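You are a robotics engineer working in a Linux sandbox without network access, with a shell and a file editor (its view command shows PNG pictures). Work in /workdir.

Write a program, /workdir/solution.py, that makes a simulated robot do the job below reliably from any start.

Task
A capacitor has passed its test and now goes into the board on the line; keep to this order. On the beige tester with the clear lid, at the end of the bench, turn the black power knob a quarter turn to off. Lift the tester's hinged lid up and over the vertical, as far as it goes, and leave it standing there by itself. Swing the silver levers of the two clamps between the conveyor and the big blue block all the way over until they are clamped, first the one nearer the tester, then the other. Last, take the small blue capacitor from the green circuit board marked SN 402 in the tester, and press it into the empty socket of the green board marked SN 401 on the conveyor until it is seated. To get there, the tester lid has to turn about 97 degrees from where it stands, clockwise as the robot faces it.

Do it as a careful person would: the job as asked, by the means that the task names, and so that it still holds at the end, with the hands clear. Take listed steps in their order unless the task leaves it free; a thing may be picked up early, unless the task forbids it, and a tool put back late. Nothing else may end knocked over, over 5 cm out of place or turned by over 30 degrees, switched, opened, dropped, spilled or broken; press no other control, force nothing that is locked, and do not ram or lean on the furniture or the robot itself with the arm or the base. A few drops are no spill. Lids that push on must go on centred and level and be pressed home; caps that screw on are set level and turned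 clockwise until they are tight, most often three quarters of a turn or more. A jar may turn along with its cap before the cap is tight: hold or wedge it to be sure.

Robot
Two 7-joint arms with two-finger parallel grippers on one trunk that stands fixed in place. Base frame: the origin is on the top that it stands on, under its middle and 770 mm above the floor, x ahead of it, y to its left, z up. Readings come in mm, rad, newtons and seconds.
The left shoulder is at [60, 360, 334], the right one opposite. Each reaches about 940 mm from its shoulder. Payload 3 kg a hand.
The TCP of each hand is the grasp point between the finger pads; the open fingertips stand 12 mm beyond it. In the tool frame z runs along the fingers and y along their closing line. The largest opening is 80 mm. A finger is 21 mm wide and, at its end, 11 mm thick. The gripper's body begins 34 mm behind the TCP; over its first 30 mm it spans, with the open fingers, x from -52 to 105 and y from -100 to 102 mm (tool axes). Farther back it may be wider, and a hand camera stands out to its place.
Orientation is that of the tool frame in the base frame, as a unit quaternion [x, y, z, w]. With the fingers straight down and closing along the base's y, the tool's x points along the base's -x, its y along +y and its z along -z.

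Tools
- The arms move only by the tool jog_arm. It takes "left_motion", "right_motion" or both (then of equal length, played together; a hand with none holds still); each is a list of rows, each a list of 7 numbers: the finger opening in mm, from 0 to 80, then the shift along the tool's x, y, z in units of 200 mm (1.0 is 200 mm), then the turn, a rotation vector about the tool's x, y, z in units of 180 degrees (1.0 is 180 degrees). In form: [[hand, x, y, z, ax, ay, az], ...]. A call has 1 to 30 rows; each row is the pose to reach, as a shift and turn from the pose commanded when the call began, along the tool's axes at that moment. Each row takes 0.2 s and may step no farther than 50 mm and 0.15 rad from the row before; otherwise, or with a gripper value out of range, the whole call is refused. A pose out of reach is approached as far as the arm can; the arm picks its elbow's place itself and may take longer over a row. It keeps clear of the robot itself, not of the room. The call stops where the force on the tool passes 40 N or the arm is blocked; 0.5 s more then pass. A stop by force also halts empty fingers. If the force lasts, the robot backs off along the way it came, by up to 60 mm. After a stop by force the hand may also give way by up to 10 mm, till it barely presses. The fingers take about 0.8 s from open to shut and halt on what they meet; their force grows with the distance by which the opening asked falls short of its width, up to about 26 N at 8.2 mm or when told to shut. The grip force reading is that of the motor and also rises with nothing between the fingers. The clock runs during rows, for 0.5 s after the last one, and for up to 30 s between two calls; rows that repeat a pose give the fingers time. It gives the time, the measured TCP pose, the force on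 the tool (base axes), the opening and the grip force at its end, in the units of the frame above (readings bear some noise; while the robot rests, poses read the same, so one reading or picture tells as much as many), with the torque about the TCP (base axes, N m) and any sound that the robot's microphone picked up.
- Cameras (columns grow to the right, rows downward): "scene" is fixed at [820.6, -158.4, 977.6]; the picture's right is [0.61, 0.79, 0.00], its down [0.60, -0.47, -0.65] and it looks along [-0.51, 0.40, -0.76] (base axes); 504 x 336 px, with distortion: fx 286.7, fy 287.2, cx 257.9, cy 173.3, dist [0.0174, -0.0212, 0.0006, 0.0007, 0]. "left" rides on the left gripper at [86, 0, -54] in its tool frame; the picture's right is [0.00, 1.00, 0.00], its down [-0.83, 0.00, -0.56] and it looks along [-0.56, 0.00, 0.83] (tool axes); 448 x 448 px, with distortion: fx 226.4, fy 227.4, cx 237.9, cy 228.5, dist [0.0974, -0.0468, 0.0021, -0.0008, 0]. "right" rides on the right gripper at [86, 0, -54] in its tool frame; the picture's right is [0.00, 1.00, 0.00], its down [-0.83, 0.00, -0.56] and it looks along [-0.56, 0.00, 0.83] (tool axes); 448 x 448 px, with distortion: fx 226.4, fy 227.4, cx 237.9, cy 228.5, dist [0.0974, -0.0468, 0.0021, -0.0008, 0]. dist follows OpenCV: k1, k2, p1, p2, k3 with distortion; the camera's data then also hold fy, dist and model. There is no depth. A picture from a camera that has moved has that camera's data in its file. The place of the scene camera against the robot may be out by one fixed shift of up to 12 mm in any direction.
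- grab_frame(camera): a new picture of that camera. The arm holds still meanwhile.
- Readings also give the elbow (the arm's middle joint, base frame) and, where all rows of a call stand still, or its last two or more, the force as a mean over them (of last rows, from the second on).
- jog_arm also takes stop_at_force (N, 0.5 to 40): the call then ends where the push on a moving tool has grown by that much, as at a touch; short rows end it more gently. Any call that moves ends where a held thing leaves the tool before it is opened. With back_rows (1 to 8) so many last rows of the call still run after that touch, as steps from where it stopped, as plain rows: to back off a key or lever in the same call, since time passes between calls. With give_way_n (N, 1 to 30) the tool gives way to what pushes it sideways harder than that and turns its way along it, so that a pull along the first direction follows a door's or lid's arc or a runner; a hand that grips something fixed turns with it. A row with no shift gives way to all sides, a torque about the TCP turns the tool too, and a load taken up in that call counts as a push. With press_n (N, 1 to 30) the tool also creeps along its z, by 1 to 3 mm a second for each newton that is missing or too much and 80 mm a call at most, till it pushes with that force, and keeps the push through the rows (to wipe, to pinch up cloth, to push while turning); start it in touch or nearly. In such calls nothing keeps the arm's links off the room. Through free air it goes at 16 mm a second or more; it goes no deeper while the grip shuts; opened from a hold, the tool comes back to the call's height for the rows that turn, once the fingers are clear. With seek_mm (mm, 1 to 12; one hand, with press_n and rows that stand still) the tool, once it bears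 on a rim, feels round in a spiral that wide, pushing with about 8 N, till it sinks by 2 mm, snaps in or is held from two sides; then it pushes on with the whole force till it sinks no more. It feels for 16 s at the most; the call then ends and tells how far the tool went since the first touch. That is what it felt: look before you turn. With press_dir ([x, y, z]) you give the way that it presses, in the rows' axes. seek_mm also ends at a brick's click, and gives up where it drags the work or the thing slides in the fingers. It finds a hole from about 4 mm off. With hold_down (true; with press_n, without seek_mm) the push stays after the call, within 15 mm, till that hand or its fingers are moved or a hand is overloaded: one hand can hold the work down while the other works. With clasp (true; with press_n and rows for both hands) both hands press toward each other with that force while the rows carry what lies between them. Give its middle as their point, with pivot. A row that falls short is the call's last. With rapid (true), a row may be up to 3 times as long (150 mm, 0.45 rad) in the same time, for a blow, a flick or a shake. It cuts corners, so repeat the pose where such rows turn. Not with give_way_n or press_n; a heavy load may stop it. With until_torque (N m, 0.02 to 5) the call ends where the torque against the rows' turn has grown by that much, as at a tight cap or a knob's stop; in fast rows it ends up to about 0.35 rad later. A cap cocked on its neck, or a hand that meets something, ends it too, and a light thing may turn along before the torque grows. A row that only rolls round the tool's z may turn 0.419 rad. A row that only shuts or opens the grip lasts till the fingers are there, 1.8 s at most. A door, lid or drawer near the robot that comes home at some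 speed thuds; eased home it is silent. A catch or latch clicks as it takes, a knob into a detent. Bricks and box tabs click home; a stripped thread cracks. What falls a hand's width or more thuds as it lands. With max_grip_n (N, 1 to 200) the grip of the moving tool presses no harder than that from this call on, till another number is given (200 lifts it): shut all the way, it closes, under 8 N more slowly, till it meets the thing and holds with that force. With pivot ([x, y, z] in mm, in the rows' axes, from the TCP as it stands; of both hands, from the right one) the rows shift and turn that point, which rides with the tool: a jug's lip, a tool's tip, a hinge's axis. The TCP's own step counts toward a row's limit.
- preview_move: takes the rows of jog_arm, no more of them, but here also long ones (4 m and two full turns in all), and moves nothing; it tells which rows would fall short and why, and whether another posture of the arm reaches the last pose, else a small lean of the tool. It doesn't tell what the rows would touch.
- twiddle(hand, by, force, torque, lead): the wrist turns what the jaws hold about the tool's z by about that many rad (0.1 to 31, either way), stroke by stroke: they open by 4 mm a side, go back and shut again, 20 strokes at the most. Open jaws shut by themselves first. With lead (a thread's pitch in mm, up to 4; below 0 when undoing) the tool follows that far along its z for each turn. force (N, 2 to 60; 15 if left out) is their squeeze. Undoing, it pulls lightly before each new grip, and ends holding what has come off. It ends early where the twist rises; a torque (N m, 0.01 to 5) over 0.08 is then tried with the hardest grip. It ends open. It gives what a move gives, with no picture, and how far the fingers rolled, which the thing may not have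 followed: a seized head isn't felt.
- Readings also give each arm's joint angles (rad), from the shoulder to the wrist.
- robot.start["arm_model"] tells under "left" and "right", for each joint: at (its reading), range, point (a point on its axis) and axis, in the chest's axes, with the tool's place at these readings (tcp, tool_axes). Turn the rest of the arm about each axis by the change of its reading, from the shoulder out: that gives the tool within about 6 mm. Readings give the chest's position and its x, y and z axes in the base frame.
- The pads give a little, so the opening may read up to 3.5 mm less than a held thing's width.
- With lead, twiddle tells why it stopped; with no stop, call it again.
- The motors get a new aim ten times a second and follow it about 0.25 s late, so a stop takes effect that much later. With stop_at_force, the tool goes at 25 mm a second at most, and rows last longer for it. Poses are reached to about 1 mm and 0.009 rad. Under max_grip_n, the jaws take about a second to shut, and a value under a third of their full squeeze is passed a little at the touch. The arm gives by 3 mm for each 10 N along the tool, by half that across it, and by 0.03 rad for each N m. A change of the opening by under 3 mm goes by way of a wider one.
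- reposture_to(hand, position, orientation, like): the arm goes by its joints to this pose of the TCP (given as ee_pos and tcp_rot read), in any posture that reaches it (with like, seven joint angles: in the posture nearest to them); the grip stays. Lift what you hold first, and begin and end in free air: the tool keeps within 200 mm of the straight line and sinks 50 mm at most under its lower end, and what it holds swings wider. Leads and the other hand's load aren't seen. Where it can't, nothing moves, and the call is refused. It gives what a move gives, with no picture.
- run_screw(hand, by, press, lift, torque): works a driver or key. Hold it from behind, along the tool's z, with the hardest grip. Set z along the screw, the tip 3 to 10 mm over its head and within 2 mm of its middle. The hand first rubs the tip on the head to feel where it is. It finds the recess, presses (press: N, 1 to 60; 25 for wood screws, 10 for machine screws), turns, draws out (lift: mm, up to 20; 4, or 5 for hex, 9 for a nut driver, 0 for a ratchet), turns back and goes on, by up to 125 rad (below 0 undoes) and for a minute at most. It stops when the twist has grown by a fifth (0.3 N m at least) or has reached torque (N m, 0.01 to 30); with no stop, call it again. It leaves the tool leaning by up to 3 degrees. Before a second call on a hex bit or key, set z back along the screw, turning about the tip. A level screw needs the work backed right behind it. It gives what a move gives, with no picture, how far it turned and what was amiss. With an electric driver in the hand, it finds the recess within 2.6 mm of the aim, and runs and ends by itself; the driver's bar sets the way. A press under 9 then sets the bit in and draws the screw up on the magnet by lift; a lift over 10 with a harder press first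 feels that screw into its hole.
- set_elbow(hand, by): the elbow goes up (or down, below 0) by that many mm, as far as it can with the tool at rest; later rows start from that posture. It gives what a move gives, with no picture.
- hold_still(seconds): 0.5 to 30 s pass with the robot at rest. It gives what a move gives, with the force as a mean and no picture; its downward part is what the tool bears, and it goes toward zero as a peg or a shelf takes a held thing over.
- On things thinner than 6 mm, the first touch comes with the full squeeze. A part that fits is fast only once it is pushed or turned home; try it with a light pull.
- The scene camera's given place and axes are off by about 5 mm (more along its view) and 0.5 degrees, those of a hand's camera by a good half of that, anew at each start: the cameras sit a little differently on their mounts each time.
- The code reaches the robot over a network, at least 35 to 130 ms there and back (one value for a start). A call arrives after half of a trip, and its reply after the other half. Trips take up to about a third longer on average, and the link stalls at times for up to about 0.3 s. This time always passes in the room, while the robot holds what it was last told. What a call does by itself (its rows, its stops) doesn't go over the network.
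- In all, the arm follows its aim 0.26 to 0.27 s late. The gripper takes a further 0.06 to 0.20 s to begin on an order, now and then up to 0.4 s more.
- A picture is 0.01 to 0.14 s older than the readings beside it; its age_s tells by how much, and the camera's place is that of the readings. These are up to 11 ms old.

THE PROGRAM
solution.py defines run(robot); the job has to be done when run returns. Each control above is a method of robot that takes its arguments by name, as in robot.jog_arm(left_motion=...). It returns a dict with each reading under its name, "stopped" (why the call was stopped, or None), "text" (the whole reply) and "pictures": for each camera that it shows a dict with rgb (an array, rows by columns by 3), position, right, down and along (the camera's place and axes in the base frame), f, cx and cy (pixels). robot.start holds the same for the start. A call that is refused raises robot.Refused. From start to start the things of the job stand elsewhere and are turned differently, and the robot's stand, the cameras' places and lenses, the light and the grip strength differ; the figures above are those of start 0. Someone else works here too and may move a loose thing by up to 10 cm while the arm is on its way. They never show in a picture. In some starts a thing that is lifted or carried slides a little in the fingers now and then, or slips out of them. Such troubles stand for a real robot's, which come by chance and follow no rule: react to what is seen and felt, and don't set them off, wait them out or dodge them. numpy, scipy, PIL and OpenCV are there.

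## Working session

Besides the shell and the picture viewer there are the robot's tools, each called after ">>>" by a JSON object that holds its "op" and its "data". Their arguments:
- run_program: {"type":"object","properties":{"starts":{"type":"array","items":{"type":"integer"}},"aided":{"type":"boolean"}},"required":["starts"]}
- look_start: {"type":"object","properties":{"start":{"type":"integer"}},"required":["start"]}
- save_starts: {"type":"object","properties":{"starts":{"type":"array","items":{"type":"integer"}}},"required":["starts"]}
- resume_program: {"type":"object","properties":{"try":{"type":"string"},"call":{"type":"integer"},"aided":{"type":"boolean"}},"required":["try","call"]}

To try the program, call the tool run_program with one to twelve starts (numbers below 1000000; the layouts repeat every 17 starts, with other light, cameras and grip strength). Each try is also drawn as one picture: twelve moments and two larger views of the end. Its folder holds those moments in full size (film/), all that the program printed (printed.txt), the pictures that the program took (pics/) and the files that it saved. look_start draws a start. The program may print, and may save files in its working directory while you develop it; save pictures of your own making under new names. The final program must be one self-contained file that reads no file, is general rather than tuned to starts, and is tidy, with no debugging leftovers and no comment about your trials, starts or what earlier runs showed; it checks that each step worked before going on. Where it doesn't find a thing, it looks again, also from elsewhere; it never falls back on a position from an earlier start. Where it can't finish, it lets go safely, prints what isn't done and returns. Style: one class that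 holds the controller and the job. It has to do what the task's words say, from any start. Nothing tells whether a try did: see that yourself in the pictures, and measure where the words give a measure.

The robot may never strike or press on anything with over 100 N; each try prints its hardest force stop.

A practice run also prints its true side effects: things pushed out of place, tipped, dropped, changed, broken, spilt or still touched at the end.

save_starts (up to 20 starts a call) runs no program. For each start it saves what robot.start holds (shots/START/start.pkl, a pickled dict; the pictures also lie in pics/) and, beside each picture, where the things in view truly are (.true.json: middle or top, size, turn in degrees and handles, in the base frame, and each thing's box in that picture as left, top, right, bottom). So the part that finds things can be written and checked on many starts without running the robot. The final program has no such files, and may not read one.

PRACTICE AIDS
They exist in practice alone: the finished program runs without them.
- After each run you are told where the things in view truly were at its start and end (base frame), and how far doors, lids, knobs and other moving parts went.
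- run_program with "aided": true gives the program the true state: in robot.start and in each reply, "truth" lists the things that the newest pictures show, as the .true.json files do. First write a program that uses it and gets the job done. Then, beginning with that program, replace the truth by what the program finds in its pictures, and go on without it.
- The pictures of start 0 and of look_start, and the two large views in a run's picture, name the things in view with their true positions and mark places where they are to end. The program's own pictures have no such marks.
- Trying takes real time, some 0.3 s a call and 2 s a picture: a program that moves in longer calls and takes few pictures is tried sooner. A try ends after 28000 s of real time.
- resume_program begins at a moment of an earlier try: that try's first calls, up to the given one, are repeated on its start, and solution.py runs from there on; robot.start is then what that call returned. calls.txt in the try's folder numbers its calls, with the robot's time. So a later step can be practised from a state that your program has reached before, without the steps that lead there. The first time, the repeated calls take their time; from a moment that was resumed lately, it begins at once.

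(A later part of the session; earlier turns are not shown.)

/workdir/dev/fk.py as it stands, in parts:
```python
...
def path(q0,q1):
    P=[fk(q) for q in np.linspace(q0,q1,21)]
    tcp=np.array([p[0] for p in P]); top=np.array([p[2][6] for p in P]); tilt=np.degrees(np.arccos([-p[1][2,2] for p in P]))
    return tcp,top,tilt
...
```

```bash
cd /workdir && sed -n 1,480p solution.py
```

```text
"""Switch the tester off, open its lid, close both clamps and move the capacitor to the line's board.

The left arm does the job; the right one makes room. Things are found by laying edge models of them
over the hand camera's pictures. Lengths are in mm, angles in degrees, forces in N. A pose is
[x, y, z, yaw, pitch, roll] in the base frame; a hand with all angles 0 points down and closes along y.
"""
import itertools

import cv2
import numpy as np
from scipy.optimize import least_squares
from scipy.spatial.transform import Rotation

X, Y, Z = np.eye(3)
NONE = np.zeros(3)
GREY, GREEN, BLUE = 0, 1, 2


def turn(axis, degrees):
    return Rotation.from_rotvec(np.radians(degrees) * np.asarray(axis, float)).as_matrix()


def axes(pose):
    return Rotation.from_euler("ZYX", pose[3:], degrees=True).as_matrix()


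def tool_axes(pose):
    return axes(pose) @ turn(Y, 180)


def pose_of(position, rotation):
    return np.r_[position, Rotation.from_matrix(rotation).as_euler("ZYX", degrees=True)]


def place(pose, points):
    return np.asarray(points, float) @ axes(pose).T + pose[:3]


def chain(pose, local):
    """The pose of something that has the pose local in the frame of pose."""
    return pose_of(place(pose, local[:3]), axes(pose) @ axes(local))


def inverse(pose):
    return pose_of(-pose[:3] @ axes(pose), axes(pose).T)


def raised(pose, height):
    return pose + np.r_[height * Z, NONE]


def backed(pose, distance):
    return chain(pose, np.r_[distance * Z, NONE])


def filled(low, high):
    """Points that fill the box between two corners."""
    return np.array(list(itertools.product(*(np.linspace(a, b, (b - a) // 12 + 2) for a, b in zip(low, high)))))


def wrap(degrees, period=360.0):
    return (degrees + period / 2) % period - period / 2


# A shape has one row for each sample on an edge: its point, the edge's direction, the side on which
# the channel is higher, a face that must be turned to the camera, one that must be turned away,
# the channel, the signed radius where the edge is the outline of something round, and the least
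# contrast that counts as that edge.
FAINT = 0.035


def edge(a, b, bright, channel=GREY, seen=NONE, hidden=NONE, radius=0.0, step=3.0):
    a, b = np.array(a, float), np.array(b, float)
    length = np.linalg.norm(b - a)
    count = max(2, int(length / step))
    return np.array([[*(a + (b - a) * t), *((b - a) / length), *bright, *seen, *hidden, channel, radius, FAINT]
                     for t in (np.arange(count) + 0.5) / count])


def patch(x0, x1, y0, y1, z, sign, channel=GREY, foot=None, step=3.0):
    """A rectangle that is brighter (sign 1) or darker (-1) than its ground; with foot, a low block."""
    rows = []
    for a, b, out in (((x0, y0 + 1), (x0, y1 - 1), -X), ((x1, y0 + 1), (x1, y1 - 1), X),
                      ((x0 + 1, y0), (x1 - 1, y0), -Y), ((x0 + 1, y1), (x1 - 1, y1), Y)):
        rows.append(edge((*a, z), (*b, z), -sign * out, channel, hidden=NONE if foot is None else out, step=step))
        if foot is not None:
            rows.append(edge((*a, foot), (*b, foot), -sign * out, channel, seen=out, step=step))
    return np.vstack(rows)


def disc(x, y, radius, z, foot, sign, channel=GREY):
    """A low drum that is brighter (sign 1) or darker (-1) than its ground."""
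    rows = []
    for angle in range(0, 360, 20):
        out, along = turn(Z, angle).T[:2]
        rim = np.array([x, y, 0]) + radius * out
        rows.append([*(rim + z * Z), *along, *(-sign * out), *NONE, *out, channel, 0, FAINT])
        rows.append([*(rim + foot * Z), *along, *(-sign * out), *out, *NONE, channel, 0, FAINT])
    return np.array(rows)


def rod(a, b, radius, sign, step=3.0):
    return np.vstack([edge(a, b, (sign, 0, 0), radius=r, step=step) for r in (radius, -radius)])


def rounded_box(size, radius, channel):
    """The outline, from any side, of a box about the origin that is high in this channel."""
    half, faces = np.array(size) / 2 - radius, [X, Y, Z, -X, -Y, -Z]
    rows = []
    for seen in faces:
        for hidden in faces:
            if seen @ hidden == 0:
                middle, reach = (seen + hidden) * half, np.cross(seen, hidden) * (half - 0.5)
                rows.append(edge(middle - reach, middle + reach, X, channel, seen, hidden, radius, step=1.5))
    return np.vstack(rows)


def stark(shape, contrast):
    return np.c_[shape[:, :17], np.full(len(shape), contrast)]


def turned(shape, rotation):
    return np.c_[(shape[:, :15].reshape(-1, 3) @ rotation.T).reshape(-1, 15), shape[:, 15:]]


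# The tester, about the foot of its knob; x runs toward the hinge.
TESTER_HEIGHT = 60.0
TESTER = np.vstack([
    patch(95, 215, -190, 10, 3.5, -1, foot=0.5, step=6), patch(98.3, 108, -130.4, -50, 3.9, 1, step=6),
    disc(0, 0, 14.8, 4.9, 1.5, -1), disc(2.9, -185.2, 10.2, 8, 6.5, 1, GREEN),
    edge((-36.2, -8, 0), (-36.2, 29, 0), X), edge((-35, 30, 0), (29, 30, 0), -Y),
    edge((-22.7, -203, 0), (-22.7, -175, 0), -X), edge((-13.3, -203, 0), (-13.3, -175, 0), X),
    edge((-22, -203.8, 0), (-14, -203.8, 0), -Y), edge((-45, -210, -3.5), (-45, 30, -3.5), X, hidden=-X, step=8),
    edge((-38, -219.6, -2.5), (60, -219.6, -2.5), Y, hidden=-Y, step=8),
    edge((-38, 39, -3.5), (60, 39, -3.5), -Y, hidden=Y, step=8)])
PANEL = np.array([30.0, -90, 0])
POINTER = patch(6, 18, -1.15, 1.15, 22, 1, step=1)     # as it lies at OFF
KNOB_GRIP = np.array([0.0, 0, 21])

# The lid's handle, about the hinge, with the lid shut.
HINGE = np.array([242.0, -90, 10])
HANDLE = stark(np.vstack([rod((-137, -35, 68), (-137, 35, 68), 4.9, -1),
                          *(rod((-137, y, 42), (-137, y, 56), 4.9, -1, step=2) for y in (-50, 50))]), 0.08)
HANDLE_GRIP = np.array([-137.0, -10, 68])
LID_OPEN = 100.0

# The plates of the two clamps, about the foot of one lever; a lever about its foot, as it lies when clamped.
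CLAMPS_OVER_BOARD = 40.0
LEVER_FEET = np.array([[0.0, 0, 0], [0, -127.1, -1]])
CLAMPS = stark(np.vstack([
    rows for (_, y, z), length in zip(LEVER_FEET, (57.4, 60.2)) for rows in (
        edge((32.5, y - 5, z), (32.5, y + 56, z), -X), edge((16, y - 6.8, z), (31, y - 6.8, z), Y, step=1.5),
        edge((-3, y + length, z), (31, y + length, z), -Y, step=2))]), 0.15)
LEVER = stark(rod((8, 0, 9.3), (24, 0, 17.3), 3.2, 1, step=1.5), 0.06)
LEVER_GRIP = np.array([19.0, 0, 19])

# A circuit board, about the middle of its socket's floor.
BOARD = np.vstack([
    patch(-34.5, -21.1, -73, -28.3, 0, 1), patch(-41, 41, -79, 79, 0, 1, GREEN, step=6),
    *(patch(*chip, 2, -1, foot=0) for chip in (
        (-8.3, 0.45, -63, -41), (11.85, 20.5, -63, -41), (22.8, 29.55, -9, 9.1), (-25.35, -18.55, 42.15, 58.2),
        (-5.8, 14, 42.2, 62.2)))])

# The capacitor, about its middle: its outline, the same with the gleam along its top's rounded edges,
# and the part of the outline that shows over a socket's rim.
CAPACITOR_LENGTH = 50.0
CAPACITOR_LEAST = 12.0     # a narrower gap between the fingers means that it isn't held
OUTLINE = rounded_box((19, CAPACITOR_LENGTH, 22), 1.5, BLUE)
GLEAMING = np.vstack([OUTLINE, *(edge((9.5 * s, -20, 9.55), (9.5 * s, 20, 9.55), Z - s * X, seen=s * X, step=1.5)
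                                 for s in (-1, 1))])
OVER_RIM = OUTLINE[OUTLINE[:, 2] > -5]
CAPACITOR_GRIP = 10.5
SEATED = np.array([0.0, 0, 11, 0, 0, 0])
PROBES = [(0, 0), (0, 0), (0, 0), (0.8, 0), (-0.8, 0), (0, 0.8), (0, -0.8), (0, 0)]     # aims about the socket's middle

# Ways to lay the capacitor out on the bench: the hand's yaw against it, its pitch on taking it and on letting go.
ROLLS_ON = [(0, 40, -20), (180, -20, 40)]
ROLLS_BACK = [(0, -20, 40), (180, 40, -20)]
FETCHES = [(swivel + flip, pitch, pitch) for swivel in (0, 90, 15, -15, 60, 120) for pitch in (0, 15, -15, 30, 45)
           for flip in (0, 180)]

# What the hand keeps clear of, as boxes between two corners with a margin round them: the bench, the tester
# with its knob and button, the lid, and the conveyor with the clamps and the blue block.
BENCH_BOXES = [((-2000, -2000, -100), (2000, 2000, 0))]
TESTER_BOXES = [((-50, -225, -60), (267, 44, 2)), ((-23, -23, 0), (23, 23, 25)), ((-12, -200, 0), (18, -170, 12))]
LID_BOXES = [((-175, -125, -20), (15, 125, 85))]
LINE_BOXES = [((x, -1500, -300), (600, 1500, z)) for x, z in ((-100, 3), (45, 46), (85, 68), (225, 110))]

# The robot. The hand is its two open fingers, its body, its camera and the wrist.
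SHOULDERS = {"left": np.array([60.0, 360, 334]), "right": np.array([60.0, -360, 334])}
HAND = np.vstack([filled(*box) for box in (
    ((-11, -48, -12), (11, -35, 34)), ((-11, 35, -12), (11, 48, 34)), ((-45, -102, 34), (52, 102, 125)),
    ((-105, -55, 34), (0, 55, 90)), ((-60, -60, 125), (60, 60, 270)))])
WRIST = 200 * Z
LEAST_REACH = 268.0
CAMERA = np.array([86.0, 0, -54])
MOUNT_LEEWAY = np.array([4, 4, 4, 0.3, 0.3, 0.3])
FINGER_WIDTH = 21.0
FINGERTIP = 12.0
LONG_WAY = 280.0
SWING_HEIGHT = 320.0
SWING_RADIUS = 250.0
SWING_BEARINGS = -60.0, 130.0
DRAWN_IN = 320.0, SWING_BEARINGS     # a distance from the left shoulder, and the bearings that are free there
REACHED_OUT = 620.0, (-35.0, 20.0)
BARE_BENCH = -60.0, 370.0      # its bearing and distance from the left shoulder


def bearing_of(pose):
    x, y = pose[:2] - SHOULDERS["left"][:2]
    return np.degrees(np.arctan2(y, x))


def at_bearing(bearing, distance, height):
    return np.r_[(SHOULDERS["left"] + turn(Z, bearing) @ X * distance)[:2], height]


def easy_yaw(pose):
    """The middle of the yaws that the hand can take at a place."""
    return bearing_of(pose) / 2 - 20


def handy(pose):
    """A pose set level and turned by half turns, so that the hand comes at it with ease."""
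    return np.r_[pose[:3], wrap(pose[3] - easy_yaw(pose), 180) + easy_yaw(pose), 0, 0]

class Job:
    """The controller of the arms and the job that they do."""

    def __init__(self, robot):
        self.robot = robot
        self.readings = dict(robot.start)
        self.aims = {side: self.hand(side) for side in SHOULDERS}
        self.opening = 80.0
        self.clicked = False
        self.mount = np.zeros(6)
        self.tester = self.board = None
        self.views = {}
        self.obstacles = []
        self.first = {side: self.develop(robot.start["pictures"][side], side) for side in SHOULDERS}

    # ------------------------------------------------------------------ motion

    @property
    def aim(self):
        """The pose that the left hand was last told; it stands within about a millimetre of it."""
        return self.aims["left"]

    def hand(self, side="left"):
        rotation = Rotation.from_quat(self.readings[side + "_tcp_rot"]).as_matrix()
        return pose_of(self.readings[side + "_ee_pos"], rotation @ turn(Y, 180))

    def gap(self):
        return self.readings["left_finger_gap"]

    def force(self):
        return np.array(self.readings["left_force"])

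    def twist(self):
        return self.readings["left_torque"][2]

    def jog(self, poses, side="left", **options):
        """One call of the arm through these poses. Gives why it was stopped, or None."""
        start = self.aims[side]
        back = tool_axes(start).T
        rows = [[self.opening if side == "left" else 80.0, *(back @ (pose[:3] - start[:3]) / 200).tolist(),
                 *(Rotation.from_matrix(back @ tool_axes(pose)).as_rotvec() / np.pi).tolist()] for pose in poses]
        reply = self.robot.jog_arm(**{side + "_motion": rows}, **options)
        self.readings.update(reply)
        self.clicked |= "click" in (reply.get("heard") or "")
        miss, way = self.hand(side) - poses[-1], np.linalg.norm(poses[-1][:3] - start[:3])
        loaded = np.linalg.norm(reply[side + "_force"]) > 2.5 or np.linalg.norm(reply[side + "_torque"]) > 0.12
        if reply["stopped"] or "press_n" in options or (np.linalg.norm(miss[:3]) > 5 and not loaded):
            trust = 1.0
        else:
            trust = 0.0 if loaded or way < 1.5 else min(0.25 + way / 600, 0.7)
        self.aims[side] = poses[-1] + trust * miss
        return reply["stopped"]

    def follow(self, poses, step=40.0, side="left", **options):
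        """Moves the hand through these poses, however far apart. Gives why it was stopped, or None."""
        poses = list(poses)
        while poses:
            route = [self.aims[side]]
            for pose in poses:
                change = pose - route[-1]
                count = np.ceil(max(np.linalg.norm(change[:3]) / step, abs(change[3:]).sum() / 7.5, 1))
                route.extend(np.linspace(route[-1], pose, int(count) + 1)[1:])
            route, poses = route[:23], route[23:]
            easing = [0.2 * route[-2] + 0.8 * route[-1], route[-1], route[-1]]
            stopped = self.jog(route[1:-1] + easing, side, **options)
            if stopped:
                return stopped
        return None

    def room(self, pose):
        """How far the hand at a pose stays off the obstacles, and its wrist outside the arm's least reach."""
        x, y, z = place(pose, WRIST) - SHOULDERS["left"]
        gaps = [np.linalg.norm([x, y, max(z, 0)]) - LEAST_REACH]
        for frame, boxes in self.obstacles:
            points = place(chain(inverse(frame), pose), HAND)
            gaps += [np.maximum(low - points, points - high).max(1).min() for low, high in boxes]
        return min(gaps)

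    def reposture(self, pose):
        """Goes to a pose by the joints, into the posture with the elbow up. Gives why it was stopped, or None."""
        bearing = np.radians(bearing_of(pose))
        try:
            self.readings.update(self.robot.reposture_to(
                hand="left", position=pose[:3].tolist(),
                orientation=Rotation.from_matrix(tool_axes(pose)).as_quat().tolist(),
                like=[-bearing, 0, 0, 2.2, 0, 1.2, np.radians(pose[3]) - bearing]))
        except self.robot.Refused:
            return self.follow([pose])
        self.aims["left"] = self.hand()
        return self.readings["stopped"]

    def raise_elbow(self):
        """Brings up an elbow that hangs to the side. Gives why it was stopped, or None.

        A swing by the joints would else sink onto the lid or rise into the beam of the line. The elbow only gets
        there close to the shoulder if the upper arm leans back, and far from it if it leans forward.
        """
        _, lean, roll = self.readings["left_joint angles"][:3]
        if abs(roll) < 0.5:
            return None
        distance, bearings = DRAWN_IN if lean < 0 else REACHED_OUT
        spot = at_bearing(np.clip(bearing_of(self.aim), *bearings), distance, SWING_HEIGHT)
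        stopped = self.follow([np.r_[spot, self.aim[3:]]])
        if not stopped:
            self.readings.update(self.robot.set_elbow(hand="left", by=300))
        return stopped

    def go_round(self, goal):
        """Swings close round the shoulder, and so over the bench, to over a pose. Gives why it was stopped, or None."""
        start = np.r_[self.aim[:2], SWING_HEIGHT, self.aim[3:]]
        stopped = self.follow([start, np.r_[start[:4], 0, 0]]) or self.raise_elbow()
        ends = [np.clip(bearing_of(pose), *SWING_BEARINGS) for pose in (self.aim, goal)]
        for bearing, yaw in np.linspace([ends[0], start[3]], [ends[1], goal[3]], 2 + int(np.ptp(ends) // 70))[1:]:
            stopped = stopped or self.reposture(np.r_[at_bearing(bearing, SWING_RADIUS, SWING_HEIGHT), yaw, 0, 0])
        return stopped or self.reposture(raised(goal, max(SWING_HEIGHT - goal[2], 0)))

    def go_over(self, goal, height):
        """Goes up, across at this height or where there is room, and down. Gives why it was stopped, or None."""
        across = np.array([self.aim, goal])
        across[:, 2] = max(*across[:, 2], height)
        while across[0, 2] < SWING_HEIGHT and min(map(self.room, np.linspace(*across, 7))) < 0:
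            across[:, 2] += 20
        return self.follow([*across, goal])

    def travel(self, goal, height=0.0):
        """Goes to a pose through free air; round the shoulder if the way is long or the arm doesn't get there."""
        for again in (False, True):
            far = again or np.linalg.norm(goal[:2] - self.aim[:2]) > LONG_WAY
            stopped = (far and self.go_round(goal)) or self.go_over(goal, height) or ""
            if "force" in stopped or (again and "blocked" in stopped):
                raise RuntimeError("something is in the arm's way")
            if "left the tool" in stopped or np.linalg.norm(self.aim[:3] - goal[:3]) < 6:
                return

    def fingers(self, opening):
        """Opens or shuts the fingers where the hand is. Gives the gap that they come to."""
        self.opening = float(opening)
        self.jog([self.aim])
        return self.gap()

    def take_hold(self, pose, opening, least, most):
        """Comes down along the fingers and grips. Tells whether they hold a thing of a width in this range."""
        self.opening = float(opening)
        self.travel(backed(pose, 35))
        self.follow([backed(pose, 18)], step=10, stop_at_force=8)
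        if np.linalg.norm(self.aim[:3] - pose[:3]) < 22 and not self.follow([pose], step=10, stop_at_force=8):
            if least < self.fingers(0) < most:
                return True
        self.let_go(opening)
        return False

    def let_go(self, opening, distance=60.0):
        """Opens the fingers and draws them off along their length."""
        self.fingers(opening)
        self.follow([backed(self.aim, distance)], step=20)

    def turn_home(self, arc, angle, beyond):
        """Turns what is held along an arc (a pose for each angle) to 0, and on till it clicks and meets its stop."""
        stopped, past_click = self.follow([arc(a) for a in [*np.arange(angle, -6, 4)[1:], -3, 0]]), 0
        for extra in np.arange(2, beyond, 2):
            if stopped or past_click == 3 or np.linalg.norm(self.force()) > 20 or abs(self.twist()) > 0.75:
                return
            past_click += self.clicked
            stopped = self.jog([arc(extra)] * 2)

    # ------------------------------------------------------------------ pictures

    def look(self, target=None, yaw=0.0, distance=200.0, pitch=0.0, roll=0.0, aside=0.0):
        """A picture from the left hand: from where it is, or of a target from this far away or where there is room.

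        The target shows above the fingers; with aside, that much (a tangent) off the middle.
        """
        if target is not None:
            pose = np.r_[NONE, wrap(yaw), pitch, roll]
            sight = tool_axes(pose) @ [-0.28, aside, 0.96] / np.hypot(1, aside)
            pose[:3] = target[:3] - tool_axes(pose) @ CAMERA - distance * sight
            while self.room(pose) < 5:
                pose[:3] -= 10 * sight
            self.travel(pose)
        return self.develop(self.robot.grab_frame(camera="left")["pictures"]["left"])

    def develop(self, picture, side="left"):
        """A picture with its colour channels and the pose of the hand that took it."""
        rgb = picture["rgb"].astype(np.float32)
        pale = (rgb.min(2) > 0.7 * rgb.max(2)) & (rgb.max(2) > 70) & (rgb.max(2) < 245)
        if pale.any():
            rgb *= rgb[pale].mean() / rgb[pale].mean(0)
        r, g, b = cv2.split(rgb)
        grey = (r + g + b) / 3
        return dict(picture, side=side, hand=self.hand(side), gap=self.readings[side + "_finger_gap"], colour=rgb,
                    channels=np.dstack([grey, 2 * (g - r), b - (r + g) / 2]),
                    frame=np.array([picture["right"], picture["down"], picture["along"]], float))

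    def camera(self, view, mount=None):
        """The camera's place and axes, corrected for how it sits on its mount."""
        if mount is None:
            mount = self.mount * (view["side"] == "left")
        tilt = Rotation.from_rotvec(np.radians(mount[3:])).as_matrix()
        return view["position"] + mount[:3] @ view["frame"], tilt @ view["frame"]

    def project(self, view, points, mount=None):
        position, frame = self.camera(view, mount)
        local = (points - position) @ frame.T
        depth = np.maximum(local[..., 2], 1e-3)
        x, y = np.clip(local[..., 0] / depth, -1.5, 1.5), np.clip(local[..., 1] / depth, -1.5, 1.5)
        k1, k2, p1, p2, k3 = view["dist"]
        r = x * x + y * y
        radial = 1 + np.minimum(r, 2.2) * np.polyval([k3, k2, k1], np.minimum(r, 2.2))
        return np.stack([view["f"] * (x * radial + 2 * p1 * x * y + p2 * (r + 2 * x * x)) + view["cx"],
                         view["fy"] * (y * radial + p1 * (r + 2 * y * y) + 2 * p2 * x * y) + view["cy"]], -1)

    def on_level(self, view, pixels, z):
        """Where the rays through these pixels meet the level z."""
        position, frame = self.camera(view)
        lens = np.array([[view["f"], 0, view["cx"]], [0, view["fy"], view["cy"]], [0, 0, 1]])
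        flat = cv2.undistortPoints(np.asarray(pixels, float).reshape(-1, 1, 2), lens, np.array(view["dist"], float))
        rays = np.c_[flat.reshape(-1, 2), np.ones(len(flat))] @ frame
        return position + rays * (z - position[2]) / np.minimum(rays[:, 2:], -0.05)

    def in_sight(self, view, points, pixels, margin):
        """Which points lie in the picture and not behind the hand's own fingers."""
        height, width = view["channels"].shape[:2]
        sight = ((pixels > margin) & (pixels < np.array([width, height]) - 1 - margin)).all(-1)
        origin, rotation = view["hand"][:3], tool_axes(view["hand"])
        eye = (self.camera(view)[0] - origin) @ rotation
        ray = (points - origin) @ rotation - eye
        for face in (FINGER_WIDTH / 2, -FINGER_WIDTH / 2):
            share = (face - eye[0]) / np.minimum(ray[..., 0], -1e-6)
            y, z = eye[1] + share * ray[..., 1], eye[2] + share * ray[..., 2]
            sight &= (share > 1) | (z > FINGERTIP + 1.5) | ((abs(y) < view["gap"] / 2 - 2) & (z > -25))
        return sight

    def match(self, view, shape, pose, reach):
        """Looks across each visible edge sample for its edge, up to reach pixels either way.

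        Gives the samples' points in the thing's frame, their normals and the places found in the
        picture, and whether an edge was found there.
        """
        rotation = axes(pose)
        sight = (self.camera(view)[0] - pose[:3]) @ rotation - shape[:, :3]
        sight /= np.linalg.norm(sight, axis=1, keepdims=True)
        points, along, bright = shape[:, :3].copy(), shape[:, 3:6], shape[:, 6:9].copy()
        rods = shape[:, 16] != 0
        across = np.cross(along[rods], sight[rods]) * shape[rods, 16:17]
        across /= np.linalg.norm(across, axis=1, keepdims=True)
        points[rods] += across * abs(shape[rods, 16:17])
        bright[rods] = -across * bright[rods, :1]
        world = place(pose, points)
        pixels = self.project(view, world)
        tangent = self.project(view, world + along @ rotation.T * 0.5) - pixels
        tangent /= np.linalg.norm(tangent, axis=1, keepdims=True) + 1e-9
        normal = tangent[:, ::-1] * [1, -1]
        normal *= np.sign((normal * (self.project(view, world + bright @ rotation.T * 0.5) - pixels)).sum(1))[:, None]
        use = (((shape[:, 9:12] * sight).sum(1) >= 0) & ((shape[:, 12:15] * sight).sum(1) <= 0)
```

```bash
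cd /workdir && sed -n 481,950p solution.py
```

```text
               & self.in_sight(view, world, pixels, 4))
        points, pixels, normal, tangent = points[use], pixels[use], normal[use], tangent[use]
        if not use.any():
            return points, normal, pixels, np.zeros(0, bool)
        offsets = np.arange(-reach - 1.5, reach + 1.6, 0.5)
        samples = 0
        for shift in (-1, 0, 1):
            grid = (pixels + shift * tangent)[:, None] + offsets[:, None] * normal[:, None]
            samples += cv2.remap(view["channels"], grid.astype(np.float32), None, cv2.INTER_CUBIC,
                                 borderMode=cv2.BORDER_REPLICATE) / 3
        index = np.arange(len(points))
        profile = samples[index, :, shape[use, 15].astype(int)]
        slope = (profile[:, 4:] + profile[:, 3:-1] - profile[:, 1:-3] - profile[:, :-4]) / 3
        offsets = offsets[2:-2]
        peaks = (slope[:, 1:-1] >= slope[:, :-2]) & (slope[:, 1:-1] > slope[:, 2:])
        rating = np.where(peaks, slope[:, 1:-1], 0) * np.exp(-0.7 * (offsets[1:-1] / reach) ** 2)
        best = rating.argmax(1) + 1
        before, top, after = (slope[index, best + k] for k in (-1, 0, 1))
        found = (rating.max(1) > 0) & (top > shape[use, 17] * (samples[index, best + 2, GREY] + 30))
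        fine = np.clip((before - after) / np.minimum(2 * (before + after - 2 * top), -1e-6), -0.5, 0.5)
        return points, normal, pixels + (offsets[best] + 0.5 * fine)[:, None] * normal, found

    def agreement(self, views, shape, pose, within=1.0, least=0.2):
        """The share of the shape's visible edge samples, or of that least part of all, that is borne out."""
        hits = total = 0
        for view in views:
            points, normal, pixels, found = self.match(view, shape, pose, within + 1)
            miss = ((self.project(view, place(pose, points)) - pixels) * normal).sum(1)
            hits, total = hits + (found & (abs(miss) < within)).sum(), total + len(found)
        return hits / max(total, least * len(shape) * len(views))

    def fit(self, things, reaches=(8, 5, 3, 2, 2), calibrate=False):
        """Refines the poses of things, each (views, shape, pose, leeway of the pose's six numbers).

        With calibrate, the camera's seat on its mount is refined along with them.
        """
        guesses = [np.array(pose, float) for _, _, pose, _ in things]
        leeway = np.concatenate([thing[3] for thing in things] + [MOUNT_LEEWAY * calibrate])
        prior = np.concatenate(guesses + [np.zeros(6)])
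        state = np.concatenate(guesses + [self.mount])
        free = leeway > 0

        def residuals(values):
            state[free] = values
            misses = [((self.project(view, place(state[6 * k:6 * k + 6], points), state[-6:]) - pixels)
                       * normal).sum(1) for k, view, points, normal, pixels in matches]
            return np.concatenate(misses + [0.5 * (state - prior)[free] / leeway[free]])

        for reach in reaches:
            matches = []
            for k, (views, shape, _, _) in enumerate(things):
                for view in views:
                    points, normal, pixels, found = self.match(view, shape, state[6 * k:6 * k + 6], reach)
                    matches.append((k, view, points[found], normal[found], pixels[found]))
            state[free] = least_squares(residuals, state[free], loss="cauchy", f_scale=0.2 * reach, max_nfev=8).x
            self.mount = state[-6:].copy()
        return [state[6 * k:6 * k + 6].copy() for k in range(len(things))]

    def sweep(self, view, shape, z, centre, span, yaws, scale, count=1):
        """Tries a flat shape at all places within span of centre on the level z, at these yaws.

        Gives the best poses, no two of them at the same place.
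        """
        extent = int(np.linalg.norm(shape[:, :2], axis=1).max() / scale) + 2
        cells = (np.arange(2 * (int(span / scale) + extent) + 1) - int(span / scale) - extent) * scale
        grid = np.stack(np.meshgrid(centre[0] + cells, centre[1] + cells, [z], indexing="ij"), -1)[:, :, 0]
        pixels = self.project(view, grid)
        level = cv2.remap(cv2.GaussianBlur(view["channels"][..., GREY], (0, 0), 0.8), pixels.astype(np.float32),
                          None, cv2.INTER_LINEAR, borderMode=cv2.BORDER_REPLICATE)
        field = np.dstack(np.gradient(cv2.GaussianBlur(np.log(np.maximum(level, 0) + 30), (0, 0), 1.0)))
        field *= (self.in_sight(view, grid, pixels, 2) / (np.linalg.norm(field, axis=2) + shape[0, 17]))[..., None]
        shape = shape[(shape[:, 15] == GREY) & (shape[:, 16] == 0) & ~shape[:, 9:12].any(1)]
        ratings = []
        for yaw in yaws:
            rows = turned(shape, turn(Z, yaw))
            stencil = np.zeros((2 * extent + 1, 2 * extent + 1, 2), np.float32)
            np.add.at(stencil, tuple(np.rint(rows[:, :2] / scale).astype(int).T + extent), rows[:, 6:8] / len(rows))
            ratings.append(cv2.matchTemplate(field.astype(np.float32), stencil, cv2.TM_CCORR))
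        rating, which, results = np.max(ratings, 0), np.argmax(ratings, 0), []
        for _ in range(count):
            i, j = np.unravel_index(rating.argmax(), rating.shape)
            results.append(np.array([*grid[i + extent, j + extent], yaws[which[i, j]], 0, 0]))
            rating[max(i - 5, 0):i + 6, max(j - 5, 0):j + 6] = -1
        return results

    def best_fit(self, views, shape, guesses, leeway):
        """Fits a shape from each of these guesses. Gives the best agreement and its pose."""
        poses = [self.fit([(views, shape, guess, leeway)], reaches=(6, 4, 3, 2))[0] for guess in guesses]
        return max(((self.agreement(views, shape, pose), pose) for pose in poses),
                   key=lambda rated: rated[0], default=(0.0, None))

    def swing(self, views, shape, pose, index, angles):
        """How far a part stands turned from a pose by its angle of this index; None if it isn't seen."""
        about = np.eye(6)[index]
        rough = max(angles, key=lambda angle: self.agreement(views, shape, pose + angle * about, 2.0, 1.0))
        fine, = self.fit([(views, shape, pose + rough * about, 10 * about)], reaches=(3, 2))
        return fine[index] - pose[index] if self.agreement(views, shape, fine, 1.5, 0.8) > 0.6 else None

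    def blots(self, view, channel, z):
        """The green or blue blots of a picture, laid on the level z, as (pose, width, length) of rectangles."""
        r, g, b = cv2.split(cv2.GaussianBlur(view["colour"], (0, 0), 0.7))
        if channel == GREEN:
            mask = (g > 1.15 * r + 6) & (g > b) & (b > r)
        else:
            mask = (b > 1.25 * np.maximum(r, g) + 6) & (g > 0.38 * b)
        mask = cv2.morphologyEx(mask.astype(np.uint8), cv2.MORPH_CLOSE, np.ones((5, 5)))
        found = []
        for outline in cv2.findContours(mask, cv2.RETR_EXTERNAL, cv2.CHAIN_APPROX_SIMPLE)[0]:
            if cv2.contourArea(outline) > 40:
                flat = self.on_level(view, cv2.convexHull(outline), z)[:, :2]
                middle, (a, b), angle = cv2.minAreaRect(flat.astype(np.float32))
                found.append((np.array([*middle, z, wrap(angle + 90 * (a > b), 180), 0, 0]), min(a, b), max(a, b)))
        return found

    # ------------------------------------------------------------------ finding things

    def lookouts(self, bearings):
        """Pictures from high up, at these bearings from the left shoulder."""
        for bearing in bearings:
            self.travel(np.r_[at_bearing(bearing, 350, 450), NONE])
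            yield self.look()

    def spot_tester(self, view):
        middle = self.on_level(view, [view["cx"], 0.7 * view["cy"]], TESTER_HEIGHT)[0]
        guesses = self.sweep(view, TESTER, TESTER_HEIGHT, middle, 300, np.arange(-180, 180, 4), 3, count=8)
        agreement, pose = self.best_fit([view], TESTER, guesses, [20, 20, 8, 10, 0, 0])
        return pose if agreement > 0.65 else None

    def find_tester(self):
        """Finds the tester and, from the different views of it, how the camera sits on the hand."""
        for view in itertools.chain([self.first["left"]], self.lookouts([90, 110, 65, 40, 130, 10, -20])):
            pose = self.spot_tester(view)
            if pose is None:
                continue
            panel, yaw = place(pose, PANEL), pose[3]
            views = [view, self.look(panel, yaw + 30, 280, aside=0.25),
                     self.look(panel, yaw, 240, pitch=-15, roll=12), self.look(panel, yaw - 45, 240, pitch=12),
                     self.look(pose, yaw - 90, 190)]
            self.tester, = self.fit([(views, TESTER, pose, [20, 20, 20, 5, 0, 0])], (10, 6, 4, 3, 2, 2), True)
            self.views["tester"] = views
            if self.agreement(views, TESTER, self.tester) > 0.6:
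                return
            self.mount = np.zeros(6)
        raise RuntimeError("the tester wasn't found")

    def spot_board(self, view):
        """The line's board in one picture: it is tried at different heights round the green that is off the tester."""
        guesses = []
        for z in range(120, 201, 20):
            green = [(length, pose) for pose, _, length in self.blots(view, GREEN, z)
                     if np.linalg.norm(pose[:2] - place(self.tester, PANEL)[:2]) > 300]
            if green:
                middle = max(green, key=lambda blot: blot[0])[1]
                guesses += self.sweep(view, BOARD, z, middle, 70, np.arange(-180, 180, 4), 2)
        agreement, pose = self.best_fit([view], BOARD, guesses, [20, 20, 20, 10, 0, 0])
        return pose if agreement > 0.65 else None

    def find_board(self):
        """Finds the board on the conveyor, and refines the camera's seat on these views as well."""
        for view in itertools.chain([self.first["right"]], self.lookouts([-20, -45, 5, 30])):
            pose = self.spot_board(view)
            if pose is None:
                continue
            yaw = wrap(pose[3], 180)
            views = [self.look(pose, yaw, 300, aside=0.25)]
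            pose = self.spot_board(views[0])
            if pose is None:
                continue
            views += [self.look(pose, yaw + 40, 190, aside=-0.3), self.look(pose, yaw, 190, pitch=15),
                      self.look(pose, yaw - 40, 190, pitch=-12, roll=12, aside=0.3), self.look(pose, yaw - 80, 170)]
            _, self.board = self.fit([(self.views["tester"], TESTER, self.tester, [20, 20, 20, 5, 0, 0]),
                                      (views, BOARD, pose, [20, 20, 20, 5, 1, 1])], (5, 3, 2, 2), True)
            self.views["board"] = views
            if self.agreement(views, BOARD, self.board) > 0.65:
                return
        raise RuntimeError("the board on the conveyor wasn't found")

    def spot_clamps(self, view):
        z = self.board[2] + CLAMPS_OVER_BOARD
        guesses = self.sweep(view, CLAMPS, z, self.board, 220, np.arange(-180, 180, 3), 2.5, count=4)
        agreement, pose = self.best_fit([view], CLAMPS, guesses, [10, 10, 3, 5, 0, 0])
        return pose if agreement > 0.7 else None

    def find_levers(self):
        """The poses of the feet of the two clamps' levers, the one nearer the tester first."""
        more = (self.look(self.board + np.r_[ahead, 0, 0, NONE], wrap(self.board[3], 180) + swivel, 320)
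                for ahead, swivel in ((60, 0), (60, -40), (60, 40), (-60, 0)))
        for view in itertools.chain(self.views["board"][:1], more):
            pose = self.spot_clamps(view)
            if pose is None:
                continue
            middle = place(pose, LEVER_FEET.mean(0) + [15, 20, 0])
            views = [view, self.look(middle, pose[3] - 58, 190), self.look(middle, pose[3], 170)]
            pose, = self.fit([(views, CLAMPS, pose, [10, 10, 10, 5, 0, 0])], (4, 3, 2, 2))
            self.views["clamps"] = views[1:]
            if self.agreement(views, CLAMPS, pose) > 0.65:
                feet = [chain(pose, np.r_[foot, NONE]) for foot in LEVER_FEET]
                return sorted(feet, key=lambda foot: np.linalg.norm(foot[:2] - self.tester[:2]))
        raise RuntimeError("the clamps weren't found")

    def spot_capacitor(self, view, near):
        """The blue blots of about the capacitor's size, on the level of a place, the nearest to it first."""
        poses = [pose for pose, width, length in self.blots(view, BLUE, near[2])
                 if 12 < width < 60 and 25 < length < 100]
        return sorted(poses, key=lambda pose: np.linalg.norm(pose[:2] - near[:2]))

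    def sight_capacitor(self, near, distance):
        """Takes two views of a place from this far away. Gives them and where the blot lies, or None."""
        views, normal, moment, yaw = [], np.zeros((3, 3)), np.zeros(3), handy(near)[3]
        outward = 1 if yaw > bearing_of(near) else -1
        for swivel, aside in outward * np.array([(-25, 0.3), (0, -0.15)]):
            views.append(self.look(near, yaw + swivel, distance, aside=aside))
            blots = self.spot_capacitor(views[-1], near)
            if not blots:
                return views, None
            near, eye = blots[0], self.camera(views[-1])[0]
            ray = (near[:3] - eye) / np.linalg.norm(near[:3] - eye)
            normal += np.eye(3) - np.outer(ray, ray)
            moment += eye - ray * (ray @ eye)
        return views, np.r_[np.linalg.solve(normal, moment), near[3:]]

    def measure_capacitor(self, near):
        """The pose of the capacitor, as if it lay print up, from close views of a place; None if it isn't there."""
        views, rough = self.sight_capacitor(near, 170)
        if rough is None:
            return None
        agreement, pose = self.best_fit(views, OVER_RIM, [raised(rough, -2), raised(rough, -8)], [10, 10, 10, 10, 0, 3])
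        return pose if agreement > 0.55 else rough

    def find_capacitor(self, near, known):
        """Finds the capacitor near a place whose height is known or not, else anywhere on the bench."""
        self.opening = 80.0
        pose = self.measure_capacitor(near) if known else None
        if pose is not None:
            return pose
        near = np.r_[near[:2], TESTER_HEIGHT, NONE]
        above = (self.look(near, swivel, 420) for swivel in (0, -60))
        for view in itertools.chain(above, self.lookouts([-30, 0, 30, 60, 90, 120])):
            for blot in self.spot_capacitor(view, near)[:2]:
                _, rough = self.sight_capacitor(blot, 340)
                if rough is not None and -10 < rough[2] < 250:
                    pose = self.measure_capacitor(rough)
                    if pose is not None:
                        return pose
        raise RuntimeError("the capacitor wasn't found")

    def printed(self, view, capacitor, normal):
        """Whether the middle of the capacitor's face with this normal bears the white print."""
        across, along = np.meshgrid(np.linspace(-4, 4, 9), np.linspace(-10, 10, 41), indexing="ij")
        grid = 10.5 * normal + across[..., None] * np.cross(normal, Y) + along[..., None] * Y
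        pixels = self.project(view, place(capacitor, grid)).astype(np.float32)
        red = cv2.remap(view["colour"][..., 0], pixels, None, cv2.INTER_LINEAR)
        return abs(red[:, 4:] - red[:, :-4]).mean() > 0.1 * (red.mean() + 20)

    def in_hand(self, view, held):
        """How the capacitor sits in the hand, where it may have slid from held; None if it isn't made out."""
        seats = [raised(held, dz) for dz in (0, -2.5, 2.5)]
        slides = [held + [x, 0, z, 0, pitch, 0] for x in (-6, 0, 6) for z in (-6, 0, 4) for pitch in (-20, 0, 20)]
        for guesses, least in ((seats, 0.82), (seats + slides, 0.7)):
            agreement, pose = self.best_fit([dict(view, gap=80.0)], GLEAMING,
                                            [chain(view["hand"], guess) for guess in guesses], [8, 8, 8, 5, 20, 5])
            if agreement > least:
                return chain(inverse(view["hand"]), pose)
        return None

    # ------------------------------------------------------------------ the steps

    def turn_over(self, views, shape, pivot, grip, width, swing):
        """Turns a knob or lever, which swings this far about the upright, till it is home. Tells whether it is."""
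        def arc(a):
            return chain(pivot, np.r_[turn(Z, a) @ grip, a, 0, 0])

        turns, self.clicked = 0, False
        for attempt in range(5):
            angle = self.swing(views, shape, pivot, 3, np.arange(-swing - 9, 12, 3))
            if angle is not None and abs(angle) < (8 if turns > 1 else 5 * self.clicked):
                return True
            if angle is not None and attempt < 4 and self.take_hold(arc(angle), 3 * width, width - 4.5, width + 2.5):
                self.turn_home(arc, angle, swing / 4)
                self.let_go(3 * width, 45)
                turns += 1
            self.opening = 80.0
            views = [self.look(pivot, pivot[3] - 20 * attempt, 165)]
        return False

    def switch_off(self):
        self.find_tester()
        if not self.turn_over(self.views["tester"][-1:], POINTER, self.tester, KNOB_GRIP, 10, 90):
            raise RuntimeError("the knob doesn't stand at OFF")

    def lid_grip(self, angle):
        """The hand's pose on the handle with the lid at this angle; it leans less than the lid does."""
        position = HINGE + turn(Y, angle) @ HANDLE_GRIP
        return chain(self.tester, pose_of(position, turn(Y, 0.45 * angle) @ turn(Z, 90)))

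    def lift_lid(self, angle):
        """Swings the lid, held at this angle, on till it meets its stop."""
        if self.follow([self.lid_grip(a) for a in [*np.arange(angle, LID_OPEN - 5, 3)[1:], max(angle, LID_OPEN - 3)]]):
            return
        for _ in range(3):
            x, _, z = place(inverse(self.tester), self.hand()[:3]) - HINGE
            angle = np.degrees(np.arctan2(HANDLE_GRIP[2], HANDLE_GRIP[0]) - np.arctan2(z, x))
            if angle > LID_OPEN - 0.7:
                return
            self.follow([self.lid_grip(a) for a in np.arange(angle + 1, LID_OPEN + 4)], stop_at_force=10)

    def open_lid(self):
        hinge = chain(self.tester, np.r_[HINGE, NONE])
        views = self.views["tester"][:4]
        for attempt in range(5):
            angle = self.swing(views, HANDLE, hinge, 4, np.arange(-2, 104, 0.5))
            if angle is not None and angle > LID_OPEN - 2:
                return
            if angle is not None and attempt < 4:
                self.travel(backed(self.lid_grip(angle), 60), SWING_HEIGHT * (attempt > 0))
                if self.take_hold(self.lid_grip(angle), 30, 5.5, 12.5):
                    self.lift_lid(angle)
                    self.let_go(26)
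                views = [self.look()]
            else:
                if attempt % 2:
                    self.travel(backed(self.lid_grip(LID_OPEN), 90), SWING_HEIGHT)
                    views = [self.look()]
                else:
                    views = [self.look(place(hinge, [-110, 0, 80]), hinge[3] + 90, 320)]
        raise RuntimeError("the lid doesn't stand open")

    def close_clamps(self):
        self.opening = 80.0
        self.find_board()
        for foot in self.find_levers():
            if not self.turn_over(self.views["clamps"], LEVER, foot, LEVER_GRIP, 6.5, 58):
                raise RuntimeError("a clamp's lever isn't all the way over")

    def holding(self):
        """Whether the capacitor is held by its ends."""
        return self.gap() > CAPACITOR_LENGTH - 6

    def choose_grip(self, capacitor, misses):
        """The hand's pose on the capacitor, or None if it has moved since it was measured, and the pitch at which
        to lay it out on the bench, or None if it lies free with its print up and so can go into the socket."""
        grip, ways = raised(capacitor, CAPACITOR_GRIP), ROLLS_ON + FETCHES
        if misses < 2 and self.room(grip) > 0:
            self.opening = 70.0
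            self.travel(raised(grip, 35))
            view = self.look()
            if self.agreement([view], OVER_RIM, capacitor, 4.0) < 0.4:
                return None, None
            if self.printed(view, capacitor, Z):
                return grip, None
            if self.printed(view, capacitor, -X):
                ways = ROLLS_BACK + FETCHES
        elif misses < 2:
            ways = FETCHES
        grips = [(backed(np.r_[capacitor[:3] + 3 * Z, wrap(capacitor[3] + swivel), first, 0], CAPACITOR_GRIP), last)
                 for swivel, first, last in ways]
        grips = [(grip, last) for grip, last in grips
                 if abs(grip[3] - easy_yaw(grip)) < 105 and min(self.room(grip), self.room(backed(grip, 35))) > 0]
        if not grips:
            raise RuntimeError("the capacitor lies where the hand can't get at it")
        return grips[3 * max(misses - 2, 0) % len(grips)]

    def lay_out(self, pitch):
        """Sets the capacitor down on the bare bench with the hand at this pitch; tilted far, it tips over."""
        bearing, distance = BARE_BENCH
        spot = np.r_[at_bearing(bearing, distance, 14), bearing + 90 * (not self.holding()), pitch, 0]
        self.travel(raised(spot, 40), self.aim[2] + 20)
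        if self.gap() > CAPACITOR_LEAST:
            self.follow([spot], step=4, stop_at_force=4)

    def insert(self):
        """Carries the capacitor to the socket, lines it up by eye and pushes it in. Tells whether it went in."""
        def over(height, shift=(0, 0)):
            return chain(chain(self.board, SEATED + np.r_[shift, height, NONE]), inverse(held))

        held = np.r_[-CAPACITOR_GRIP * Z, NONE]
        for height, shift in [(40, (0, 0)), *((12, shift) for shift in PROBES)]:
            if self.holding():
                self.travel(over(height))
            if not self.holding():
                return False
            view = self.look()
            moved = self.sweep(view, BOARD, self.board[2], self.board, 110, self.board[3] + np.arange(-32, 33, 4), 2)
            agreement, board = self.best_fit([view], BOARD, [self.board, *moved], [5, 5, 0, 2, 0, 0])
            if agreement > 0.55:
                self.board = board
            if agreement > 0.55 or not self.came_along(view, height, agreement):
                now = self.in_hand(view, held)
                if now is None:
                    continue
                slid, held = np.linalg.norm(now[:3] - held[:3]), now
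                if height > 20 or slid > 1.5:
                    continue
            if self.push_in(over(0, shift)):
                return True
        return False

    def push_in(self, goal):
        """Pushes the held capacitor down to this pose of the hand; backs off a rim. Tells whether it got there."""
        self.follow([raised(goal, 9)])
        if self.follow([raised(goal, -3)], step=3, stop_at_force=7) and self.hand()[2] > goal[2] + 2:
            self.follow([raised(self.aim, -6)], step=2)
        if self.hand()[2] < goal[2] + 3:
            return True
        self.follow([raised(self.hand(), 6)])
        return False

    def came_along(self, view, height, agreement):
        """Whether the board is seen better at this height, hanging on the capacitor that is already in its socket."""
        hanging, _ = self.best_fit([view], BOARD, [raised(self.board, height)], [10, 10, 2, 5, 5, 5])
        return hanging > max(agreement, 0.45)

    def press_home(self):
        """Presses on the capacitor's top with the shut fingertips. Tells whether it is felt to be down on its seat."""
        top = chain(self.board, SEATED + np.r_[(11 + FINGERTIP) * Z, NONE])
        top[3:] = wrap(top[3], 180), 0, 0
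        self.travel(raised(top, 15))
        self.fingers(0)
        home = False
        if self.follow([raised(top, -6)], step=3, stop_at_force=5):
            self.follow([raised(self.aim, -6)], step=2)
            home = self.hand()[2] < top[2] + 2
        self.follow([raised(self.aim, 8), raised(self.aim, 30)], step=8)
        return home

    def in_socket(self, capacitor):
        offset = chain(inverse(chain(self.board, SEATED)), capacitor)
        return np.linalg.norm(offset[:2]) < 4 and offset[2] < 3.5 and abs(wrap(offset[3], 180)) < 6

    def move_capacitor(self):
        self.obstacles = [(np.zeros(6), BENCH_BOXES), (self.tester, TESTER_BOXES), (self.board, LINE_BOXES),
                          (chain(self.tester, np.r_[HINGE, 0, LID_OPEN, 0]), LID_BOXES)]
        capacitor, misses = self.find_capacitor(chain(self.tester, np.r_[PANEL + 13 * Z, NONE]), True), 0
        for _ in range(14):
            grip, pitch = self.choose_grip(handy(capacitor), misses)
            if grip is None or not self.take_hold(grip, 70, CAPACITOR_LEAST, CAPACITOR_LENGTH + 8):
                capacitor, misses = self.find_capacitor(capacitor, True), misses + 1
                continue
            inserted = False
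            if not self.follow([raised(grip, 12)], step=4):
                inserted = self.insert() if pitch is None and self.holding() else self.lay_out(pitch or 0)
            near, known = backed(self.hand(), -CAPACITOR_GRIP), self.gap() > CAPACITOR_LEAST
            self.let_go(66, 30)
            capacitor, misses = chain(self.board, SEATED) if inserted else self.find_capacitor(near, known), 0
            if self.in_socket(capacitor):
                home = self.press_home()
                capacitor = self.find_capacitor(capacitor, True)
                if home and self.in_socket(capacitor):
                    return
        raise RuntimeError("the capacitor isn't seated")

    def run(self):
        steps = [("switching the tester off", self.switch_off), ("opening the lid", self.open_lid),
                 ("closing the clamps", self.close_clamps), ("seating the capacitor", self.move_capacitor)]
        done = 0
        try:
            self.follow([np.r_[SHOULDERS["right"][:2] + [340, 0], max(self.hand("right")[2], 420), NONE]], side="right")
            for _, step in steps:
                step()
                done += 1
            print("The job is done.")
        except (RuntimeError, self.robot.Refused) as trouble:
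            print(f"Stopped, because {trouble}. Not done:", ", ".join(name for name, _ in steps[done:]))
        self.let_go(80)


def run(robot):
    Job(robot).run()
```

```bash
cd /workdir && ls runs/041_start52036 runs/041_start52036/pics runs/041_start52036/film; for d in runs/041_*; do echo "$d calls=$(wc -l < $d/calls.txt) pics=$(grep -c grab_frame $d/calls.txt) $(cat $d/printed.txt)"; done
```

```text
runs/041_start52036:
calls.txt
film
film.png
pics
printed.txt
solution.py

runs/041_start52036/film:
00_0s.png
01_23s.png
02_39s.png
03_60s.png
04_72s.png
05_94s.png
06_111s.png
07_142s.png
08_160s.png
09_192s.png
10_216s.png
11_244s.png

runs/041_start52036/pics:
000_left.json
000_left.png
000_right.json
000_right.png
000_scene.json
000_scene.png
004_left.json
004_left.png
006_left.json
006_left.png
009_left.json
009_left.png
011_left.json
011_left.png
032_left.json
032_left.png
047_left.json
047_left.png
058_left.json
058_left.png
061_left.json
061_left.png
063_left.json
063_left.png
066_left.json
066_left.png
068_left.json
068_left.png
071_left.json
071_left.png
073_left.json
073_left.png
089_left.json
089_left.png
104_left.json
104_left.png
111_left.json
111_left.png
113_left.json
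113_left.png
122_left.json
122_left.png
135_left.json
135_left.png
137_left.json
137_left.png
149_left.json
149_left.png
152_left.json
152_left.png
runs/041_start107126 calls=114 pics=23 The job is done.
runs/041_start218144 calls=119 pics=23 The job is done.
runs/041_start329162 calls=112 pics=22 The job is done.
runs/041_start40001 calls=117 pics=23 The job is done.
runs/041_start41018 calls=118 pics=23 The job is done.
runs/041_start52036 calls=127 pics=22 The job is done.
runs/041_start63054 calls=111 pics=23 The job is done.
runs/041_start74072 calls=111 pics=22 The job is done.
runs/041_start85090 calls=120 pics=22 The job is done.
runs/041_start96108 calls=116 pics=23 The job is done.
```

```bash
cd /workdir && python3 - <<'E'
from PIL import Image, ImageDraw
import glob, os
for d in sorted(glob.glob('runs/041_*')):
    fs = sorted(glob.glob(d+'/pics/*_left.png'))[-8:]
    print(d, [os.path.basename(f)[:3] for f in fs])
d='runs/041_start52036'
fs = sorted(glob.glob(d+'/pics/*_left.png'))[-8:]
im = Image.new('RGB',(4*448,2*448))
for i,f in enumerate(fs):
    p=Image.open(f).convert('RGB'); ImageDraw.Draw(p).text((5,5),os.path.basename(f),fill=(255,0,0))
    im.paste(p,((i%4)*448,(i//4)*448))
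im.save('/tmp/last52036.png')
E
```

```text
runs/041_start107126 ['096', '103', '105', '107', '120', '123', '135', '137']
runs/041_start218144 ['103', '110', '113', '115', '128', '130', '144', '146']
runs/041_start329162 ['092', '099', '101', '104', '116', '119', '132', '134']
runs/041_start40001 ['100', '107', '109', '111', '124', '126', '139', '141']
runs/041_start41018 ['099', '106', '108', '111', '126', '128', '140', '142']
runs/041_start52036 ['104', '111', '113', '122', '135', '137', '149', '152']
runs/041_start63054 ['093', '100', '102', '104', '117', '119', '132', '134']
runs/041_start74072 ['092', '100', '102', '104', '117', '120', '132', '134']
runs/041_start85090 ['100', '107', '110', '112', '127', '129', '143', '145']
runs/041_start96108 ['099', '106', '108', '110', '123', '125', '138', '140']
```

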